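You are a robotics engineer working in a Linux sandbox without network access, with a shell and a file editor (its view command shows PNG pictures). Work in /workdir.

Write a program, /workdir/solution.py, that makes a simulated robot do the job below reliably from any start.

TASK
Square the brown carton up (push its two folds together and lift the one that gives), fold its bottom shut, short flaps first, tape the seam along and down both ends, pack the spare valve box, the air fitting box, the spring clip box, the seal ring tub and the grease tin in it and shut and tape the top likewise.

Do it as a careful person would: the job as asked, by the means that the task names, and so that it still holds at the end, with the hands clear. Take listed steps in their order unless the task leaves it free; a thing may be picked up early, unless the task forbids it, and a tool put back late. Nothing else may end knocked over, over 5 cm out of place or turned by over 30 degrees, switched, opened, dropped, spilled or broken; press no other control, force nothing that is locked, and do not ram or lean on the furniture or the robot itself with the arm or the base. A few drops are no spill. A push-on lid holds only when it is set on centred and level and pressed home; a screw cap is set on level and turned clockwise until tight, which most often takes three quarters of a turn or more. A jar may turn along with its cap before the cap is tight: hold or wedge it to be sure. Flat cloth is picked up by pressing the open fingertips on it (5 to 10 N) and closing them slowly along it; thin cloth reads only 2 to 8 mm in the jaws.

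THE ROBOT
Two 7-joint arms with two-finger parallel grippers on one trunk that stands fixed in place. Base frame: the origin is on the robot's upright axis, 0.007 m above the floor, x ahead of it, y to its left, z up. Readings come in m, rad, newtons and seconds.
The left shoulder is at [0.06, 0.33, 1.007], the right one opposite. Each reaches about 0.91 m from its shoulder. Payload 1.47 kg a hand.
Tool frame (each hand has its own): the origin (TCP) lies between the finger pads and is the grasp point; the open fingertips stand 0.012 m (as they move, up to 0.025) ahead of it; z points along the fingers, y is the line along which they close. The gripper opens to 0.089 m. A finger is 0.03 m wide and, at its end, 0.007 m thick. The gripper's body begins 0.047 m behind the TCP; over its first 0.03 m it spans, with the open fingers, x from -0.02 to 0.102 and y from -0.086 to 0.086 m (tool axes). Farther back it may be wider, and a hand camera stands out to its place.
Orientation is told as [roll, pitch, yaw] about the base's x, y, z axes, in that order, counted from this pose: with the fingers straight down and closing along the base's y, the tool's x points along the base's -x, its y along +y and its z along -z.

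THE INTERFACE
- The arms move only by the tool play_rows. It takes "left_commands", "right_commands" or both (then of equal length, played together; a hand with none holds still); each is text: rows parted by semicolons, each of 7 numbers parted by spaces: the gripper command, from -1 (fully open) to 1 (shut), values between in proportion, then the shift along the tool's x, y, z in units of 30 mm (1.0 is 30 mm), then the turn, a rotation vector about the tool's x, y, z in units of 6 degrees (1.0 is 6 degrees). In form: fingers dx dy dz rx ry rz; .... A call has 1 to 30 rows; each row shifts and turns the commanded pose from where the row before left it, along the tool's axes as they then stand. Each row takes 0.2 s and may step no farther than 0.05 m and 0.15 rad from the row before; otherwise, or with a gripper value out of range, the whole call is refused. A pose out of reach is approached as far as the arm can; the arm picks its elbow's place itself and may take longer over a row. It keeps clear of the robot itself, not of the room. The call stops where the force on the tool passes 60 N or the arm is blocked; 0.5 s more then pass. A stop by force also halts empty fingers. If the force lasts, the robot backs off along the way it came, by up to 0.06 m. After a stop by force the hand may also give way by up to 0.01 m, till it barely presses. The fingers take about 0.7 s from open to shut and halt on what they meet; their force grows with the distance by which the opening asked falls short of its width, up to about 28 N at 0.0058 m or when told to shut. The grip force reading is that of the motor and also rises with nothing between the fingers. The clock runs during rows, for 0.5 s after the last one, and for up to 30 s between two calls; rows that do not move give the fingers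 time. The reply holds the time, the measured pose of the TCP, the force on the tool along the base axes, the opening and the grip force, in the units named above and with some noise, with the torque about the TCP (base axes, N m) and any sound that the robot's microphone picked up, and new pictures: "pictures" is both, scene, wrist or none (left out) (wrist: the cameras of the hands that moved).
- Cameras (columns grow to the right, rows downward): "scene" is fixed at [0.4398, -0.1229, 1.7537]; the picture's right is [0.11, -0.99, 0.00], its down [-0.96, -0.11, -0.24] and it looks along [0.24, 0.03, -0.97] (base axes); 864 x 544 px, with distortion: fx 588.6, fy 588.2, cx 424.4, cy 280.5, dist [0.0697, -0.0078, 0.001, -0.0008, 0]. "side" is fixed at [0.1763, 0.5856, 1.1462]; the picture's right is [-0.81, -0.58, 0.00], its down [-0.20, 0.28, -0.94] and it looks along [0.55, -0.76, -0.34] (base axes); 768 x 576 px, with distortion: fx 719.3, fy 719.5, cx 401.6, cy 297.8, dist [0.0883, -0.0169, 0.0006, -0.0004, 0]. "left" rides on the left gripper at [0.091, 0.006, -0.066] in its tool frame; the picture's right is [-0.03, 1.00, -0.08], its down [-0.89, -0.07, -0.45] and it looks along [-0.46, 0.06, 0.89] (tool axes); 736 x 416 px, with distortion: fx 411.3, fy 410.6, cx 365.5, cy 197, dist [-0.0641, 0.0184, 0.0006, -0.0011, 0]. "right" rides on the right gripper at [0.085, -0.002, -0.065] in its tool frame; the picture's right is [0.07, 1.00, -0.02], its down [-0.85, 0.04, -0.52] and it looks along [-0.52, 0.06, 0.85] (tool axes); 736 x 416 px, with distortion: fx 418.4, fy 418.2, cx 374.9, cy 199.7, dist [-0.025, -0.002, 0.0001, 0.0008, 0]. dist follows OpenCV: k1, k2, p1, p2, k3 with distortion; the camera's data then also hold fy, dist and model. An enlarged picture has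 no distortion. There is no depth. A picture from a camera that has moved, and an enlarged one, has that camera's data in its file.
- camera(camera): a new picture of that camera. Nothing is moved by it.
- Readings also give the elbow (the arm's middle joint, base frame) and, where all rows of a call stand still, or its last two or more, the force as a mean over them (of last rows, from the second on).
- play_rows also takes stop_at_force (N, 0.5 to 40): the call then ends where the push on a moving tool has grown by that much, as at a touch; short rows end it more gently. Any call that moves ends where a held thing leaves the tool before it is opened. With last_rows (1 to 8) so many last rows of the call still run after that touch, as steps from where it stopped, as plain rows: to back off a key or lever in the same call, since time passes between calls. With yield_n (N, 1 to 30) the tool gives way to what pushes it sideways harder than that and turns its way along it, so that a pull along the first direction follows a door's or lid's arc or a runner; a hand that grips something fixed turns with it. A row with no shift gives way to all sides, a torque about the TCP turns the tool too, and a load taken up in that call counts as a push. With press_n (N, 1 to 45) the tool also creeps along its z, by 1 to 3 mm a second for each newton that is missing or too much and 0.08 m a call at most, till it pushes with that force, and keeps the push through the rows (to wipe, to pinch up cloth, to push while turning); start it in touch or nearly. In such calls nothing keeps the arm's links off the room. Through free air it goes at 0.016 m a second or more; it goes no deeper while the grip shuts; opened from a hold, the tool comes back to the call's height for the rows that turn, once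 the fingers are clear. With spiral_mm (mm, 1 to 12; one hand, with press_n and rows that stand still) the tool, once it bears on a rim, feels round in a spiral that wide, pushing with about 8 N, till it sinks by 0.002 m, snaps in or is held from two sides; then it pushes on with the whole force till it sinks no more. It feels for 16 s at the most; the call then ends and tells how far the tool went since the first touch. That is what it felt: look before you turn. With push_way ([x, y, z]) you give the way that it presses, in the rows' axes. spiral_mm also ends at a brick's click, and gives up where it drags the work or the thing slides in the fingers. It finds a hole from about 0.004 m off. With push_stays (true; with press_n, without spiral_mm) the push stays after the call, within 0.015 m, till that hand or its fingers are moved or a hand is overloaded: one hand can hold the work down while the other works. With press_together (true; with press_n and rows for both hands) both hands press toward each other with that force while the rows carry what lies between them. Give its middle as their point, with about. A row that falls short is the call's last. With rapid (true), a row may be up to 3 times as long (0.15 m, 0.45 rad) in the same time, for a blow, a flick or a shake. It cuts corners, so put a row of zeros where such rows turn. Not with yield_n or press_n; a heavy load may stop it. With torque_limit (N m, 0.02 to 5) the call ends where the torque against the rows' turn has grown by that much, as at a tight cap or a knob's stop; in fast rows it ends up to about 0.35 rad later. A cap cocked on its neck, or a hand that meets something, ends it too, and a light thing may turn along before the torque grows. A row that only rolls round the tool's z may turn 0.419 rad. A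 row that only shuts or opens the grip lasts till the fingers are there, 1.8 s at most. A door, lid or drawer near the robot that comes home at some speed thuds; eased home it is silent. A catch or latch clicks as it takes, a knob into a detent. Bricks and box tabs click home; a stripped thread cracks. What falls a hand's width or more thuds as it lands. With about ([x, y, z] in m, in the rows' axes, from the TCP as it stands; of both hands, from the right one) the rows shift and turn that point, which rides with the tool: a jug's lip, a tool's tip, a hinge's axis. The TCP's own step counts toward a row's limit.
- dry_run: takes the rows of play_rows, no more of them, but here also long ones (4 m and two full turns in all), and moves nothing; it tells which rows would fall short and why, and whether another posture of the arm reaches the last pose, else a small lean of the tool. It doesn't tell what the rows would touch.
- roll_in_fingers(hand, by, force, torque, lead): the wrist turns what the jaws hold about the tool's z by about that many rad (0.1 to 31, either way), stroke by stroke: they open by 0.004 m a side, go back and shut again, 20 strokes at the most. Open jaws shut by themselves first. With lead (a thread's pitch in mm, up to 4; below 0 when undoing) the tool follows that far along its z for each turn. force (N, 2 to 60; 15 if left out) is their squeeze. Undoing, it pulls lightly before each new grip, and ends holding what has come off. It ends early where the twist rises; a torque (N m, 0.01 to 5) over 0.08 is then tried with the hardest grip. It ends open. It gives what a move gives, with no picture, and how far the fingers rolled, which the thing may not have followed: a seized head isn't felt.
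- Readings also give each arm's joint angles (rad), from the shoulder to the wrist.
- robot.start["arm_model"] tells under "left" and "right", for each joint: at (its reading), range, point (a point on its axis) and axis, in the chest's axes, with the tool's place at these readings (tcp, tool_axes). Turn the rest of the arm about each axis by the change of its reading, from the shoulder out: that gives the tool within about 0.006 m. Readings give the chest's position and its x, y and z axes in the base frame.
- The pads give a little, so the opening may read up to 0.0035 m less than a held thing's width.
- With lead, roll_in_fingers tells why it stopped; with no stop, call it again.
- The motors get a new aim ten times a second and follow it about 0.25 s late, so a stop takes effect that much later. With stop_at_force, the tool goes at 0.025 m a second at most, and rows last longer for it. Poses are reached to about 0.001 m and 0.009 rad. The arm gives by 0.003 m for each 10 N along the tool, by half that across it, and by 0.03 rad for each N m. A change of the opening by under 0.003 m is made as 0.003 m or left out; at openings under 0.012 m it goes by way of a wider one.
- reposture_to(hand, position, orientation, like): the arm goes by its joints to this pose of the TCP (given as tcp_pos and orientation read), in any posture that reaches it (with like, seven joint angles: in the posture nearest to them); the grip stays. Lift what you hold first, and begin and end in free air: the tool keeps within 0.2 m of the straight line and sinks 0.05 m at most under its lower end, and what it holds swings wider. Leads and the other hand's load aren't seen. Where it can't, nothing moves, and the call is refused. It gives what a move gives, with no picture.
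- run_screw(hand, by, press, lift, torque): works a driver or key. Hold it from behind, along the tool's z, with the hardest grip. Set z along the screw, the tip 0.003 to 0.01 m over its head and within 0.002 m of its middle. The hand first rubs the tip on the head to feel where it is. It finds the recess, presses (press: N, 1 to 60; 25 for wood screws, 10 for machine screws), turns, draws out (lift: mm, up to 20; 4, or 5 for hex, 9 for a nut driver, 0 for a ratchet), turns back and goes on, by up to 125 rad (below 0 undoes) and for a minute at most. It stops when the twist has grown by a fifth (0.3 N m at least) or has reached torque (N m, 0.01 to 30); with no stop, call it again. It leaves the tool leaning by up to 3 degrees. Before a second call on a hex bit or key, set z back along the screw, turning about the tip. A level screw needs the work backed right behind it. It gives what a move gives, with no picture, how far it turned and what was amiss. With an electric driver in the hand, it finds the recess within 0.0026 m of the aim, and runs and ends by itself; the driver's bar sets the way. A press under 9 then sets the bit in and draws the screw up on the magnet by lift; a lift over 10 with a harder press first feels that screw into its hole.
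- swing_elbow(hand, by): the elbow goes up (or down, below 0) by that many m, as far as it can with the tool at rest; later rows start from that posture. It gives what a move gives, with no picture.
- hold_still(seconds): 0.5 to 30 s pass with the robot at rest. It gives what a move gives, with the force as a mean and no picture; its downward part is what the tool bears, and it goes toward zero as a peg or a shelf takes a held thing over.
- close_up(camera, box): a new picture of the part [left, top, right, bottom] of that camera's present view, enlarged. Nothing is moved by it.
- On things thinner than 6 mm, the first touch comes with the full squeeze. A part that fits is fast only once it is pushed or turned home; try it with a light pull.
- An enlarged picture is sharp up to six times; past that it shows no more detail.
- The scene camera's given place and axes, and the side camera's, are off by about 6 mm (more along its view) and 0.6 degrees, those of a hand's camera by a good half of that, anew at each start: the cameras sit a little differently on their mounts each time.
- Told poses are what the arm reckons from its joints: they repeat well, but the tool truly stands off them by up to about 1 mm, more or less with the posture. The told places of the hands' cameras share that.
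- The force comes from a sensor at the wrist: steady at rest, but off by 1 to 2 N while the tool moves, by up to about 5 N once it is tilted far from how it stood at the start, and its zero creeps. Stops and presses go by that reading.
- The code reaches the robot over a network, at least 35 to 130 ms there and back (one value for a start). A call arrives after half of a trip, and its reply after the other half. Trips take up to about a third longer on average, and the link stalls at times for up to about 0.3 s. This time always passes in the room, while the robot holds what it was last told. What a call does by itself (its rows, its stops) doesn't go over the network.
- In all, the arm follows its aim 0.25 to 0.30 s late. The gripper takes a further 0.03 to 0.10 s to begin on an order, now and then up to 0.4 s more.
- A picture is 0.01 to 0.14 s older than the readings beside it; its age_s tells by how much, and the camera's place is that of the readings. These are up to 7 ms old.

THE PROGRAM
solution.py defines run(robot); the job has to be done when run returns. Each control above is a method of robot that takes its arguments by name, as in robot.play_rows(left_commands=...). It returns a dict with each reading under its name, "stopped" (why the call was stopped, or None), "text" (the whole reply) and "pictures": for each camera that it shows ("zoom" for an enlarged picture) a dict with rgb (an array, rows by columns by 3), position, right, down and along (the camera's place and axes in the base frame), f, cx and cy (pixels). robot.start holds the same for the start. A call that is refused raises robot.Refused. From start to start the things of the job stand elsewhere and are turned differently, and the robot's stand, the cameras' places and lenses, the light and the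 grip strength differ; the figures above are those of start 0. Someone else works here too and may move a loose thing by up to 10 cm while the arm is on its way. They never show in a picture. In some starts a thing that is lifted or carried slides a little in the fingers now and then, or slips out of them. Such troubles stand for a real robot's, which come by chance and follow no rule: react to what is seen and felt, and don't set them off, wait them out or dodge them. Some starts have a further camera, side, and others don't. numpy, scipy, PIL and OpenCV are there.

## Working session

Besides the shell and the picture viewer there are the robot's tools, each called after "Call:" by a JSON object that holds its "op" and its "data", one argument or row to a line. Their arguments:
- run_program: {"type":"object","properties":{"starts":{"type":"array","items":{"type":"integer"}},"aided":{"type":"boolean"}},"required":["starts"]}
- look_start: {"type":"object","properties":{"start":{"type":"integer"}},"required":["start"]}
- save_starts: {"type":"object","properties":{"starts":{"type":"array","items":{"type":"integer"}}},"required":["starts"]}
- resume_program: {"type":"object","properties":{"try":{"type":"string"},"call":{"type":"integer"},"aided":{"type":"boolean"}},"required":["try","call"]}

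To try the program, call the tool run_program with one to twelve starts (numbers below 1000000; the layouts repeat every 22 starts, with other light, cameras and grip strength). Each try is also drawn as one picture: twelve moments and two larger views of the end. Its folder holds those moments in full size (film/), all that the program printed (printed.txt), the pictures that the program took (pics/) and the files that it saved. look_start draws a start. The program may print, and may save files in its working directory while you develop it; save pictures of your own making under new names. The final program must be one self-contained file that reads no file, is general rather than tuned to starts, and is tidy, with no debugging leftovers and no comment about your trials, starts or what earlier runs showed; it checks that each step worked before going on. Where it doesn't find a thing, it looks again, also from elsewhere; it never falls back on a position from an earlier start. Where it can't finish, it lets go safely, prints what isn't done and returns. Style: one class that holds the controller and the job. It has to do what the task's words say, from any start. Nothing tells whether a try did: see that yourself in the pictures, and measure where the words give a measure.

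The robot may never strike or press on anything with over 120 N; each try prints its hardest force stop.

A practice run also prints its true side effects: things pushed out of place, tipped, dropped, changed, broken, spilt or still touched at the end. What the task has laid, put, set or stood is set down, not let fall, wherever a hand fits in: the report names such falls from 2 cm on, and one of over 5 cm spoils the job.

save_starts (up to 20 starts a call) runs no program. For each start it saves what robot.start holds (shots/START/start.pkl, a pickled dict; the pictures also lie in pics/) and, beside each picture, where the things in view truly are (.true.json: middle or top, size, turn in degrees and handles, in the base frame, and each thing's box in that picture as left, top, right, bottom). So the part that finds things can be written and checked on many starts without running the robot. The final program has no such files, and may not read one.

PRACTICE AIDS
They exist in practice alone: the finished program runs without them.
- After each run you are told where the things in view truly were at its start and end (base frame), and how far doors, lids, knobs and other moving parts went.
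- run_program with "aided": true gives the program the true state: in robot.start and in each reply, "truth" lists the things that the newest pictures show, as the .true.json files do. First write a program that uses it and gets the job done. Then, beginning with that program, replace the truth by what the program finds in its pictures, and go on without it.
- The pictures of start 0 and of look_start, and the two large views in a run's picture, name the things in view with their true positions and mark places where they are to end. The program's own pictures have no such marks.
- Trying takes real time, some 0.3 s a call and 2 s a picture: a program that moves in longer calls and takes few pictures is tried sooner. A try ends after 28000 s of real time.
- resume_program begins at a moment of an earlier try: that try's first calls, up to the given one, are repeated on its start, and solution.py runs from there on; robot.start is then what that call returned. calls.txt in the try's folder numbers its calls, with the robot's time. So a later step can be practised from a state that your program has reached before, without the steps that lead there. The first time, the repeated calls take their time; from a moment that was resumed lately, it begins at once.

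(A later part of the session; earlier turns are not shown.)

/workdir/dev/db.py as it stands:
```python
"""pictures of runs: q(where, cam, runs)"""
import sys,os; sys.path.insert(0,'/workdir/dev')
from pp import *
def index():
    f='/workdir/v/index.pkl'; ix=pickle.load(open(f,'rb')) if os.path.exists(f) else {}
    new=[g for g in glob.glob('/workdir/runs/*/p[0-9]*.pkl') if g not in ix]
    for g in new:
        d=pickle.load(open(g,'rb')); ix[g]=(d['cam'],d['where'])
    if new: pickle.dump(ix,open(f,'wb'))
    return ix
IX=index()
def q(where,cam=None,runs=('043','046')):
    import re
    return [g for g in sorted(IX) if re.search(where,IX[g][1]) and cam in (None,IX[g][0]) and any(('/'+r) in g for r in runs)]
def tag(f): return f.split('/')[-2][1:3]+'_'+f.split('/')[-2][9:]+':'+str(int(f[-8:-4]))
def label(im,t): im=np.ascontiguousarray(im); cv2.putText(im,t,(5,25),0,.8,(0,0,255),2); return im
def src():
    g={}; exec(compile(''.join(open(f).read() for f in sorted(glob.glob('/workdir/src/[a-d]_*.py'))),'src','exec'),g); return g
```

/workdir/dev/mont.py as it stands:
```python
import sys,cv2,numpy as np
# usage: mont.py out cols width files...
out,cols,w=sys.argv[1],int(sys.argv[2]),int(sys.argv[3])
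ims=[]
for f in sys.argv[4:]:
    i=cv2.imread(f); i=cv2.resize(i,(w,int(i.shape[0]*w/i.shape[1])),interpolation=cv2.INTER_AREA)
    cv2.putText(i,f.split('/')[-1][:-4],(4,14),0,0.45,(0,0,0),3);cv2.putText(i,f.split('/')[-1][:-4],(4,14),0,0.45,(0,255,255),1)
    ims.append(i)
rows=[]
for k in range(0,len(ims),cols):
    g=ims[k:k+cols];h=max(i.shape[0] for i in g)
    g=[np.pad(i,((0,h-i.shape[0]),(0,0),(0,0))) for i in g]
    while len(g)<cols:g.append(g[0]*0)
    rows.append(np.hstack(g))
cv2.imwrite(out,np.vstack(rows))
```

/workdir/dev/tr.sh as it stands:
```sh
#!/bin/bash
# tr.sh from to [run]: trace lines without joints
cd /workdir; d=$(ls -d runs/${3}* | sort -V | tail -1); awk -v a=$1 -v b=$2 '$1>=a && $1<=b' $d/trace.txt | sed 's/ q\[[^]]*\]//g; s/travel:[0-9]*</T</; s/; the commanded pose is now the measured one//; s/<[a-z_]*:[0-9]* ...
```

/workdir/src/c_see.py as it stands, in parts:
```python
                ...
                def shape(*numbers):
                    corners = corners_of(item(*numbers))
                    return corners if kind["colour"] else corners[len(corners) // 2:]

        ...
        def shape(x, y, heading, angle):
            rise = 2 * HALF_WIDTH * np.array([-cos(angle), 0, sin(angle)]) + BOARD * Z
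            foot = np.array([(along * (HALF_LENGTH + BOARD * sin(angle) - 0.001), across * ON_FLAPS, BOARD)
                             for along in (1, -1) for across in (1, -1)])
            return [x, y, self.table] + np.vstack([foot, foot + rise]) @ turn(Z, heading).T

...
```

```bash
cd /workdir && dev/tr.sh 76 103 050_start131; echo; dev/tr.sh 133 156 050_start128; cat dev/pp.py; cat dev/vt.py
```

```text
76 126 look_at_sleeve:753 left
77 129 T r p[521 -469 1269] F[0.2 -0.1 -0.8] o88.8/0 
78 129 look_for_gun:773 right
79 132 T r p[743 -456 887] F[0.2 -0.5 -0.7] o88.8/0 
80 133 drag:515 r p[743 -456 848] F[0.7 -0.2 2.3] o19.6/0 
81 134 drag:516 r p[742 -456 848] F[0.2 -0.1 0.5] o19.6/0  TOUCH
82 136 drag:517 r p[746 -456 843] F[-0.9 0.4 15.5] o21.2/1 
83 138 drag:518 r p[719 -380 827] F[-0.1 -0.2 -0.8] o19.6/0 
84 140 drag:519 r p[720 -380 926] F[0.0 -0.1 -0.9] o19.6/0 
85 142 T r p[570 -131 1286] F[-0.1 -0.2 -1.1] o19.6/0 
86 145 fingers:473 r p[569 -131 1287] F[0.2 -0.1 -1.1] o88.8/0 
87 145 look_at_sleeve:752 right
88 145 look_at_sleeve:753 left
89 148 T r p[521 -469 1270] F[0.1 0.2 -1.0] o88.8/0 
90 148 look_for_gun:773 right
91 151 T r p[744 -442 887] F[0.1 -0.1 -0.7] o88.8/0 
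92 152 drag:515 r p[746 -443 849] F[0.6 -0.1 1.5] o20.4/0 
93 153 drag:516 r p[745 -443 849] F[-0.2 0.0 0.0] o20.4/0  TOUCH
94 154 drag:517 r p[750 -443 849] F[-2.6 0.2 20.4] o20.8/1 
95 157 drag:518 r p[727 -371 849] F[0.4 -3.2 20.7] o20.8/3 
96 158 drag:519 r p[720 -368 923] F[-0.2 0.1 0.2] o20.0/0 stopped in row 3 (right hand): the held thing left the tool
97 159 drag:519 r p[720 -367 926] F[0.1 -0.2 -0.8] o20.0/0 
98 161 T r p[569 -131 1287] F[0.1 0.0 -1.0] o20.0/0 
99 162 fingers:473 r p[569 -131 1287] F[0.3 -0.1 -1.1] o88.8/0 
100 162 look_at_sleeve:752 right
101 162 look_at_sleeve:753 left
102 166 T r p[520 -469 1270] F[0.2 -0.2 -1.2] o88.8/0 
103 166 look_for_gun:773 right

133 204 look_at_sleeve:753 left
134 207 T r p[520 -471 1270] F[-0.4 -0.2 -0.1] o88.7/0 
135 207 look_for_gun:773 right
136 210 T r p[598 -414 879] F[-0.2 -0.4 -0.1] o88.7/0 
137 213 T l p[600 57 879] F[0.5 -0.4 0.2] o88.7/0 
138 214 open_sleeve:1077 l p[618 58 854] F[-0.1 -0.1 -0.3] o54.7/0 r p[617 -415 853] F[-0.2 0.0 -0.3] o54.7/0 
139 218 open_sleeve:1078 l p[619 58 791] F[0.1 -0.1 -0.1] o54.7/0 r p[617 -416 791] F[-0.1 -0.1 -0.1] o54.7/0 
140 219 open_sleeve:1079 l p[619 41 789] F[0.0 3.3 0.4] o55.1/0 r p[618 -399 790] F[-0.6 -4.2 2.1] o55.1/0 
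141 220 open_sleeve:1081 l p[619 42 789] F[-0.2 3.3 0.6] o54.7/0 r p[618 -399 790] F[-0.1 -5.4 1.9] o55.1/0 
142 221 open_sleeve:1085 l p[621 41 789] F[-3.5 20.6 4.5] o56.1/3 r p[618 -398 790] F[-0.3 -20.7 1.2] o54.7/0 
143 228 open_sleeve:1087 l p[619 52 836] F[0.8 4.1 0.8] o54.7/0 r p[619 -247 940] F[0.0 -5.5 1.3] o55.1/0 
144 230 open_sleeve:1087 l p[622 75 840] F[-1.3 14.8 5.4] o56.4/4 r p[621 -221 939] F[-0.3 -18.8 4.8] o55.1/1 
145 232 open_sleeve:1088 l p[620 44 821] F[0.8 0.8 2.4] o54.4/0 r p[618 -291 932] F[-0.1 -1.1 -0.5] o54.7/0 stopped in row 6 (left hand): the held thing left the tool
146 234 open_sleeve:1088 l p[618 61 794] F[0.0 -4.4 8.1] o56.1/1 r p[618 -406 854] F[0.0 -0.1 0.3] o54.7/0 
147 236 open_sleeve:1089 l p[598 96 939] F[0.1 -0.2 0.3] o54.4/0 r p[599 -436 1004] F[-0.2 -0.3 0.3] o54.7/0 
148 238 T l p[520 240 1270] F[0.7 -0.5 0.2] o54.1/0 
149 240 T r p[569 -132 1287] F[-0.1 -0.1 -0.2] o54.7/0 
150 242 fingers:473 r p[568 -132 1286] F[-0.3 -0.2 -0.5] o88.7/0 
151 242 look_at_sleeve:752 right
152 243 fingers:473 l p[520 240 1270] F[0.4 -0.6 -0.3] o88.7/0 
153 243 look_at_sleeve:753 left
154 245 T r p[520 -470 1270] F[-0.5 0.0 -0.4] o88.7/0 
155 245 look_for_gun:773 right
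156 249 T r p[599 -386 878] F[-0.1 -0.1 0.1] o88.7/0 
"""pp.py run cols width call... : montage of the pictures of these calls"""
import sys,pickle,glob,cv2,numpy as np
def getp(f):
    d=pickle.load(open(f,'rb')); d['pic']['rgb']=cv2.imdecode(d['pic']['rgb'],1); d['file']=f; return d
def montage(ims,cols,w,out='/workdir/v/a.png'):
    ims=[cv2.resize(i,(w,int(i.shape[0]*w/i.shape[1])),interpolation=cv2.INTER_AREA) for i in ims]; h=max(i.shape[0] for i in ims)
    M=np.zeros((h*((len(ims)+cols-1)//cols),w*cols,3),np.uint8)
    for k,i in enumerate(ims): M[k//cols*h:k//cols*h+i.shape[0],k%cols*w:k%cols*w+w]=i if i.ndim==3 else i[...,None]
    cv2.imwrite(out,M[:,:,::-1])
if __name__=='__main__':
    fs=[f for d in sorted(glob.glob('/workdir/runs/%s*'%sys.argv[1])) for f in sorted(glob.glob(d+'/p[0-9]*.pkl'))]; ims=[]
    for f in fs:
        if any((a.isdigit() and int(a)==int(f[-8:-4])) or (not a.isdigit() and a in pickle.load(open(f,'rb'))['where']) for a in sys.argv[4:]):
            im=getp(f)['pic']['rgb']; cv2.putText(im,f.split('/')[-2][9:]+':'+f[-8:-4],(5,25),0,.8,(0,0,255),2); ims.append(im)
    montage(ims,int(sys.argv[2]),int(sys.argv[3]))
"""offline harness for the vision"""
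import sys,json,time; sys.path.insert(0,'/workdir/dev')
from db import *
G_=src(); globals().update({k:v for k,v in G_.items() if not k.startswith('__')})
np.set_printoptions(precision=2,suppress=True,linewidth=220)
J=lambda v,k=1:'['+' '.join('%.*f'%(k,x) for x in v)+']'
def white(p):
    P=np.array([(x,y,.76) for x in np.arange(.55,.85,.01) for y in np.arange(-.65,.3,.01)]); uv=project(p,P).round().astype(int)
    ok=(uv>=0).all(1)&(uv<p['rgb'].shape[1::-1]).all(1); c=p['rgb'][uv[ok,1],uv[ok,0]]; m=c.min(1)
    return np.median(c[m>=.85*np.percentile(m,85)],0)
WH={};TAB={}
def get(f):
    d=getp(f); r=f.split('/')[-2]+'/'; k=(r,d['cam'])
    if k not in WH: WH[k]=white(getp(q('',d['cam'],[r])[0])['pic'])
    d['pic']['balanced']=cv2.GaussianBlur((d['pic']['rgb']/WH[k]).astype(np.float32),(0,0),.8)
    d['T']={t['name']:t for t in d['truth'] or []}
    if r not in TAB: TAB[r]=pickle.load(open('/workdir/runs/'+r+'s01.pkl','rb'))[1]
    s=CartonPacker.__new__(CartonPacker); s.__dict__.update(d['state']); s.table=TAB[r]['table']; s.edges=TAB[r]['edges']; s.spot=TAB[r]['spot']; d['s']=s
    return d
def draw(p,P,c=(0,255,255),im=None):
    im=p['rgb'].copy() if im is None else im
    u=project(p,P); h=u[cv2.convexHull(u.astype(np.float32),returnPoints=False)[:,0]]
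    cv2.polylines(im,[(h*16).astype(np.int32)],True,c,1,cv2.LINE_AA,4); return im
def dots(im,u,c=(255,0,255)):
    u=np.round(u).astype(int); ok=(u>=0).all(1)&(u<im.shape[1::-1]).all(1); im[u[ok,1],u[ok,0]]=c; return im
MOUNTS=pickle.load(open('/workdir/v/mounts.pkl','rb'))
_get=get
def get(f):
    d=_get(f); r=f.split('/')[-2]; m=TAB[r+'/'].get('mounts',{}).get(d['cam'],np.zeros(6))
    if not m.any(): m=MOUNTS.get((r[9:],d['cam']),m)
    d['cal']=m.any(); d['pic']=remounted(d['pic'],m); return d
_get2=get
def get(f):
    if int(f.split('/')[-2][:3])<48: return _get2(f)
    d=getp(f); s=CartonPacker.__new__(CartonPacker); s.__dict__.update(d['state']); d['s']=s; c=d['cam']
    d['pic']['balanced']=cv2.GaussianBlur((d['pic']['rgb']/(s.whites[c] if c in s.whites else white(d['pic']))).astype(np.float32),(0,0),.8)
    d['pic']=remounted(d['pic'],s.mounts.get(c,np.zeros(6))); d['T']={t['name']:t for t in d['truth'] or []}; d['cal']=True; return d
def G(run,start,call): return get('/workdir/runs/%03d_start%d/p%04d.pkl'%(run,start,call))
```

```bash
cd /workdir && python3 dev/pp.py 050_start131 2 736 75 78 87 90; ls runs/050_start131 | head -30
```

```text
calls.txt
film
film.png
log.txt
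p0004.pkl
p0006.pkl
p0008.pkl
p0010.pkl
p0012.pkl
p0014.pkl
p0016.pkl
p0018.pkl
p0020.pkl
p0022.pkl
p0024.pkl
p0026.pkl
p0028.pkl
p0030.pkl
p0032.pkl
p0034.pkl
p0036.pkl
p0037.pkl
p0039.pkl
p0044.pkl
p0047.pkl
p0049.pkl
p0060.pkl
p0062.pkl
p0073.pkl
p0075.pkl
```

View /workdir/v/a.png

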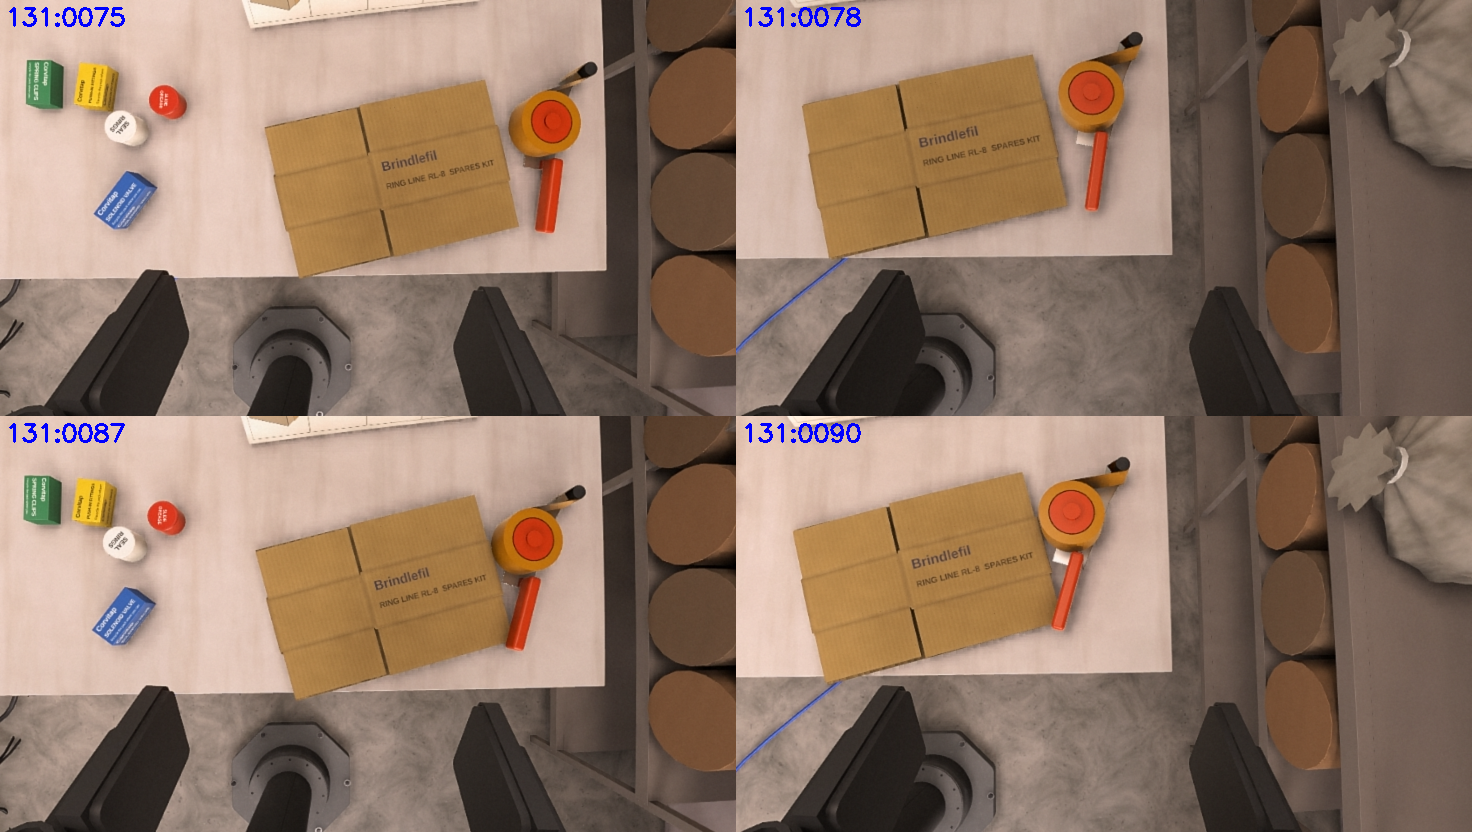

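```bash
cd /workdir && for s in 125 126 127 128 129 130 134 136 146; do echo "== $s $(grep table runs/050_start$s/log.txt | cut -c1-22) $(grep sleeve runs/050_start$s/log.txt | awk '{printf "%s ",$3}')"; grep "open_sleeve:108[57]" runs/050_start$s/trace.txt | sed 's/ q\[[^]]*\]//g; s/<[a-z_]*:[0-9]*<[a-z_]*:[0-9]*//' | head -3| cut -c1-170; done; dev/tr.sh 470 497 050_start128 | grep open_sl; python3 dev/mont.py v/a.png 3 600 runs/050_start128/film/0[1-6]*; ls runs/050_start128/film
```

```text
== 125   44 table 0.7644 [ 0. 1.6 0.2 0.4 37.0 92.0 
101 165 open_sleeve:1085 l p[651 82 787] F[0.0 19.8 3.7] o55.1/1 r p[647 -357 788] F[0.2 -19.0 -0.2] o54.7/0 
102 172 open_sleeve:1087 l p[647 90 833] F[0.1 1.3 -1.3] o54.7/0 r p[647 -203 937] F[-0.2 -1.1 -0.1] o54.7/0 
103 173 open_sleeve:1087 l p[647 105 834] F[0.7 1.2 -1.2] o54.7/0 r p[647 -164 934] F[-0.2 -0.5 0.2] o54.7/1 
== 126   44 table 0.7669 [ 0. 4.7 2.1 1.5 38.7 92.9 
127 212 open_sleeve:1085 l p[643 70 789] F[-1.0 18.8 3.9] o54.7/1 r p[639 -369 790] F[0.3 -19.2 0.6] o54.7/0 
128 219 open_sleeve:1087 l p[640 80 835] F[0.0 1.2 -1.0] o54.7/0 r p[639 -215 939] F[-0.7 -1.7 0.4] o54.7/0 
129 221 open_sleeve:1087 l p[639 94 836] F[0.4 0.9 -1.3] o54.7/0 r p[640 -177 938] F[-0.8 -1.4 0.7] o55.2/0 
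== 127   44 table 0.7528 [ 0. -0.8 1.1 38.1 95.1 
96 154 open_sleeve:1085 l p[666 83 775] F[-1.5 19.7 2.6] o55.2/0 r p[663 -355 776] F[0.7 -18.8 0.0] o54.8/0 
97 160 open_sleeve:1087 l p[663 92 822] F[-0.2 1.4 -1.2] o54.8/0 r p[663 -202 926] F[-0.7 -1.7 0.1] o54.8/0 
98 162 open_sleeve:1087 l p[663 106 822] F[-0.2 1.5 -1.4] o54.8/0 r p[663 -164 923] F[-0.6 -1.6 -0.1] o54.8/0 
== 128   46 table 0.7668 [ 0. 3.5 1.4 1.3 1.2 1.4 1.5 1.3 1.0 1.4 1.3 1.1 1.2 1.5 1.2 1.3 1.3 1.4 1.3 1.4 11.9 29.6 94.4 
142 221 open_sleeve:1085 l p[621 41 789] F[-3.5 20.6 4.5] o56.1/3 r p[618 -398 790] F[-0.3 -20.7 1.2] o54.7/0 
143 228 open_sleeve:1087 l p[619 52 836] F[0.8 4.1 0.8] o54.7/0 r p[619 -247 940] F[0.0 -5.5 1.3] o55.1/0 
144 230 open_sleeve:1087 l p[622 75 840] F[-1.3 14.8 5.4] o56.4/4 r p[621 -221 939] F[-0.3 -18.8 4.8] o55.1/1 
== 129   44 table 0.7609 [ 0. 1.6 0.9 1.7 1.4 30.3 94.0 
148 243 open_sleeve:1085 l p[650 82 784] F[-1.6 19.2 3.9] o55.7/1 r p[648 -357 786] F[0.7 -19.2 2.1] o55.0/0 
149 250 open_sleeve:1087 l p[647 92 830] F[0.5 3.5 -1.8] o54.7/0 r p[648 -205 934] F[0.1 -2.8 -0.1] o55.0/0 
150 251 open_sleeve:1087 l p[647 107 831] F[0.7 4.9 -2.4] o54.7/0 r p[648 -167 932] F[0.2 -4.7 0.1] o55.0/1 
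== 130   46 table 0.7502 [ 0. -1.9 0.7 37.0 94.9 
122 193 open_sleeve:1085 l p[627 49 772] F[-2.5 20.2 5.8] o55.1/2 r p[623 -390 773] F[0.7 -19.4 -0.1] o55.1/0 
123 200 open_sleeve:1087 l p[623 57 819] F[0.4 1.3 -1.2] o54.7/0 r p[623 -239 923] F[-0.1 -1.5 -0.1] o55.1/0 
124 201 open_sleeve:1087 l p[624 71 819] F[0.2 1.0 -1.2] o54.4/0 r p[624 -200 921] F[0.2 -1.5 0.7] o54.7/0 
== 134   50 table 0.7641 [ 0. 3.0 1.5 1.7 38.0 92.5 
192 307 open_sleeve:1085 l p[618 36 787] F[-2.8 20.5 5.4] o56.4/3 r p[615 -401 787] F[0.2 -20.1 -0.4] o54.8/0 
193 314 open_sleeve:1087 l p[614 45 833] F[-0.2 1.1 -0.9] o55.6/0 r p[615 -248 938] F[0.1 -1.4 -1.0] o55.2/0 
194 315 open_sleeve:1087 l p[614 59 833] F[0.2 0.9 -1.0] o55.6/0 r p[615 -210 935] F[-0.7 -1.2 0.5] o55.2/1 
== 136   44 table 0.7619 [ 0. 1.6 0.8 1.1 38.0 93.8 
104 171 open_sleeve:1085 l p[622 42 784] F[-3.3 20.4 4.3] o55.7/2 r p[619 -396 785] F[-0.1 -19.4 -0.5] o54.7/0 
105 178 open_sleeve:1087 l p[619 52 830] F[0.1 1.6 -1.4] o54.7/0 r p[620 -244 934] F[0.4 -0.8 -0.9] o54.7/0 
106 180 open_sleeve:1087 l p[619 66 831] F[0.5 0.7 -1.4] o54.7/0 r p[619 -205 932] F[0.0 -1.0 -0.4] o54.7/1 
== 146   44 table 0.7579 [ 0. -0.8 0.3 1.7 38.7 93.3 
142 237 open_sleeve:1085 l p[620 37 780] F[-0.3 20.1 5.1] o55.1/1 r p[614 -402 781] F[1.3 -20.5 -0.3] o54.8/0 
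143 244 open_sleeve:1087 l p[615 46 827] F[-1.1 2.6 0.3] o54.8/0 r p[614 -249 930] F[0.3 -1.5 0.2] o54.8/0 
144 245 open_sleeve:1087 l p[614 60 827] F[-1.2 2.2 0.3] o54.8/0 r p[614 -210 929] F[0.2 -1.5 1.0] o54.8/0 
483 906 open_sleeve:1077 l p[619 67 854] F[0.5 -0.4 0.2] o54.7/0 r p[619 -406 854] F[-0.5 -0.5 0.0] o54.7/0 
484 910 open_sleeve:1078 l p[618 68 791] F[0.5 -0.3 0.4] o54.7/0 r p[619 -406 792] F[-0.3 -0.7 0.3] o54.7/0 
485 911 open_sleeve:1079 l p[620 49 789] F[0.2 2.7 0.6] o54.7/0 r p[619 -388 790] F[0.0 -3.6 0.4] o54.7/0 
486 912 open_sleeve:1081 l p[619 41 790] F[0.5 3.2 0.8] o54.7/0 r p[618 -396 790] F[0.1 -3.5 0.5] o54.7/0 
487 913 open_sleeve:1085 l p[622 40 789] F[-2.8 19.4 3.9] o56.1/2 r p[618 -396 793] F[-0.7 -19.4 4.0] o55.1/1 
488 920 open_sleeve:1087 l p[618 50 835] F[0.4 1.9 0.2] o54.7/0 r p[618 -245 941] F[0.1 -2.6 0.2] o54.7/0 
489 921 open_sleeve:1087 l p[618 64 836] F[0.4 2.0 0.1] o54.7/0 r p[618 -207 939] F[-0.1 -2.6 0.2] o54.7/0 
490 925 open_sleeve:1088 l p[619 66 790] F[0.2 -0.4 0.1] o54.7/0 r p[618 -406 854] F[-0.3 -0.4 0.0] o54.7/0 
491 926 open_sleeve:1089 l p[598 96 940] F[0.3 -0.1 0.1] o54.7/0 r p[598 -437 1005] F[-0.2 -0.9 0.2] o54.7/0 
00_0s.png
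01_61s.png
02_109s.png
03_171s.png
04_270s.png
05_434s.png
06_640s.png
07_797s.png
08_979s.png
09_1196s.png
10_1477s.png
11_1729s.png
```

View /workdir/v/a.png

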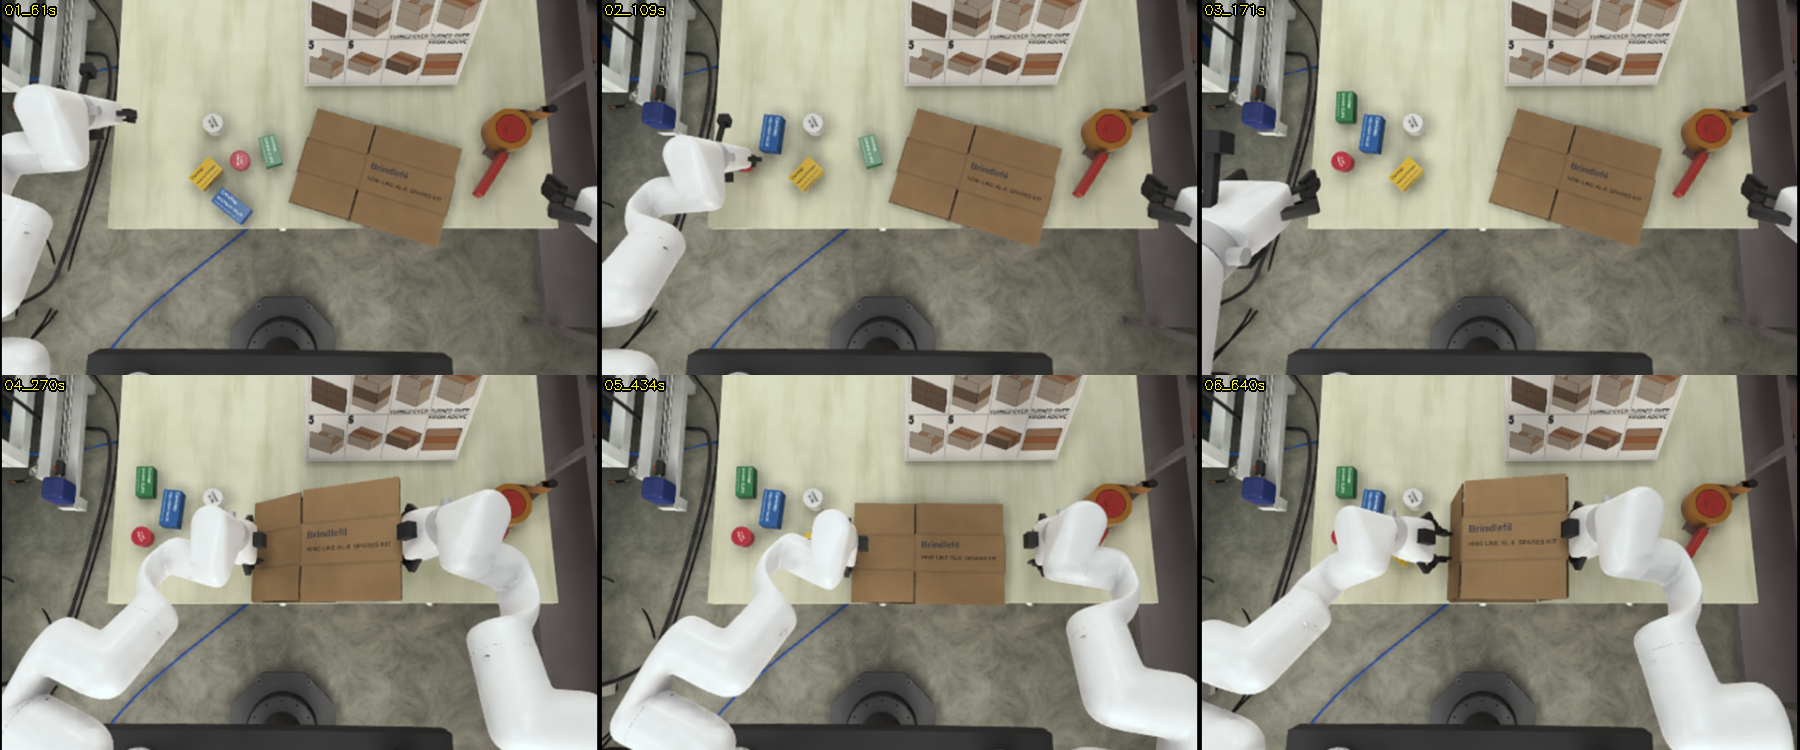

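```bash
cd /workdir && python3 - <<'E'
import cv2,numpy as np
ims=[cv2.imread('runs/050_start128/film/%s.png'%n) for n in ('04_270s','06_640s','07_797s')]
print(ims[0].shape)
h,w=ims[0].shape[:2]
cv2.imwrite('v/a.png',np.hstack([cv2.resize(i[int(.18*h):int(.68*h),int(.3*w):int(.8*w)],(620,390),interpolation=cv2.INTER_CUBIC) for i in ims]))
E
awk '($2>=262&&$2<=278)||($2>=630&&$2<=650)||($2>=790&&$2<=802)' runs/050_start128/trace.txt | sed 's/ q\[[^]]*\]//g; s/<[a-z_]*:[0-9]*<[a-z_]*:[0-9]*//' | cut -c1-200
```

```text
(400, 640, 3)
163 266 open_sleeve:1087 l p[620 52 836] F[0.3 4.1 0.4] o55.1/0 r p[618 -247 942] F[-0.2 -5.8 1.6] o54.7/0 
164 268 open_sleeve:1087 l p[623 75 839] F[-0.2 14.7 4.3] o56.8/3 r p[620 -222 942] F[-0.1 -19.1 5.0] o55.1/1 
165 270 open_sleeve:1088 l p[621 44 820] F[0.7 1.1 2.3] o54.4/0 r p[618 -291 934] F[-0.1 -1.1 -0.8] o54.7/0 stopped in row 6 (left hand): the held thing left the tool; the commanded pose is now the me
166 272 open_sleeve:1088 l p[619 61 794] F[0.2 -4.5 8.7] o56.1/2 r p[618 -406 854] F[-0.2 -0.3 -0.3] o54.7/0 
167 274 open_sleeve:1089 l p[598 96 939] F[0.0 -0.3 0.2] o54.4/0 r p[598 -436 1004] F[-0.3 0.0 0.1] o54.7/0 
168 277 travel:485 l p[520 240 1270] F[0.7 -0.6 0.1] o54.4/0 
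346 630 open_sleeve:1081 l p[620 43 789] F[0.1 4.8 0.1] o54.7/0 r p[619 -397 789] F[-0.1 -4.3 1.9] o55.1/0 
347 632 open_sleeve:1085 l p[622 42 789] F[-2.3 20.7 4.3] o55.8/1 r p[618 -397 790] F[0.4 -21.7 0.6] o55.1/0 
348 638 open_sleeve:1087 l p[619 52 836] F[0.8 4.6 0.8] o55.1/0 r p[618 -247 940] F[-0.2 -6.0 2.3] o54.7/0 
349 640 open_sleeve:1087 l p[623 76 839] F[-0.8 16.3 4.6] o57.1/4 r p[621 -221 941] F[0.0 -19.8 5.3] o55.1/1 
350 642 open_sleeve:1088 l p[621 42 820] F[1.0 1.1 2.4] o54.4/0 r p[618 -294 932] F[-0.1 -1.4 -0.1] o54.7/0 stopped in row 6 (left hand): the held thing left the tool; the commanded pose is now the me
351 644 open_sleeve:1088 l p[618 61 794] F[0.6 -4.9 8.0] o56.1/2 r p[618 -406 854] F[-0.2 -0.1 0.3] o54.7/0 
352 646 open_sleeve:1089 l p[598 97 938] F[0.2 -0.7 0.0] o54.1/0 r p[599 -435 1003] F[-0.3 -0.4 0.2] o54.7/0 
353 649 travel:485 l p[520 240 1270] F[0.9 -0.5 -0.1] o54.1/0 
426 796 open_sleeve:1087 l p[619 51 836] F[-0.2 3.2 1.5] o54.7/0 r p[618 -244 940] F[-0.4 -3.5 0.8] o54.7/0 
427 797 open_sleeve:1087 l p[620 67 838] F[0.9 6.0 3.9] o55.1/1 r p[620 -210 939] F[-0.5 -9.0 3.8] o55.1/0 
428 801 open_sleeve:1088 l p[619 62 796] F[0.5 -3.9 7.1] o55.8/1 r p[618 -405 852] F[-0.3 -0.6 0.4] o54.7/0 
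429 802 open_sleeve:1089 l p[598 96 940] F[0.7 -0.4 0.4] o54.7/0 r p[597 -435 1004] F[-0.4 -0.5 0.3] o54.7/0 
```

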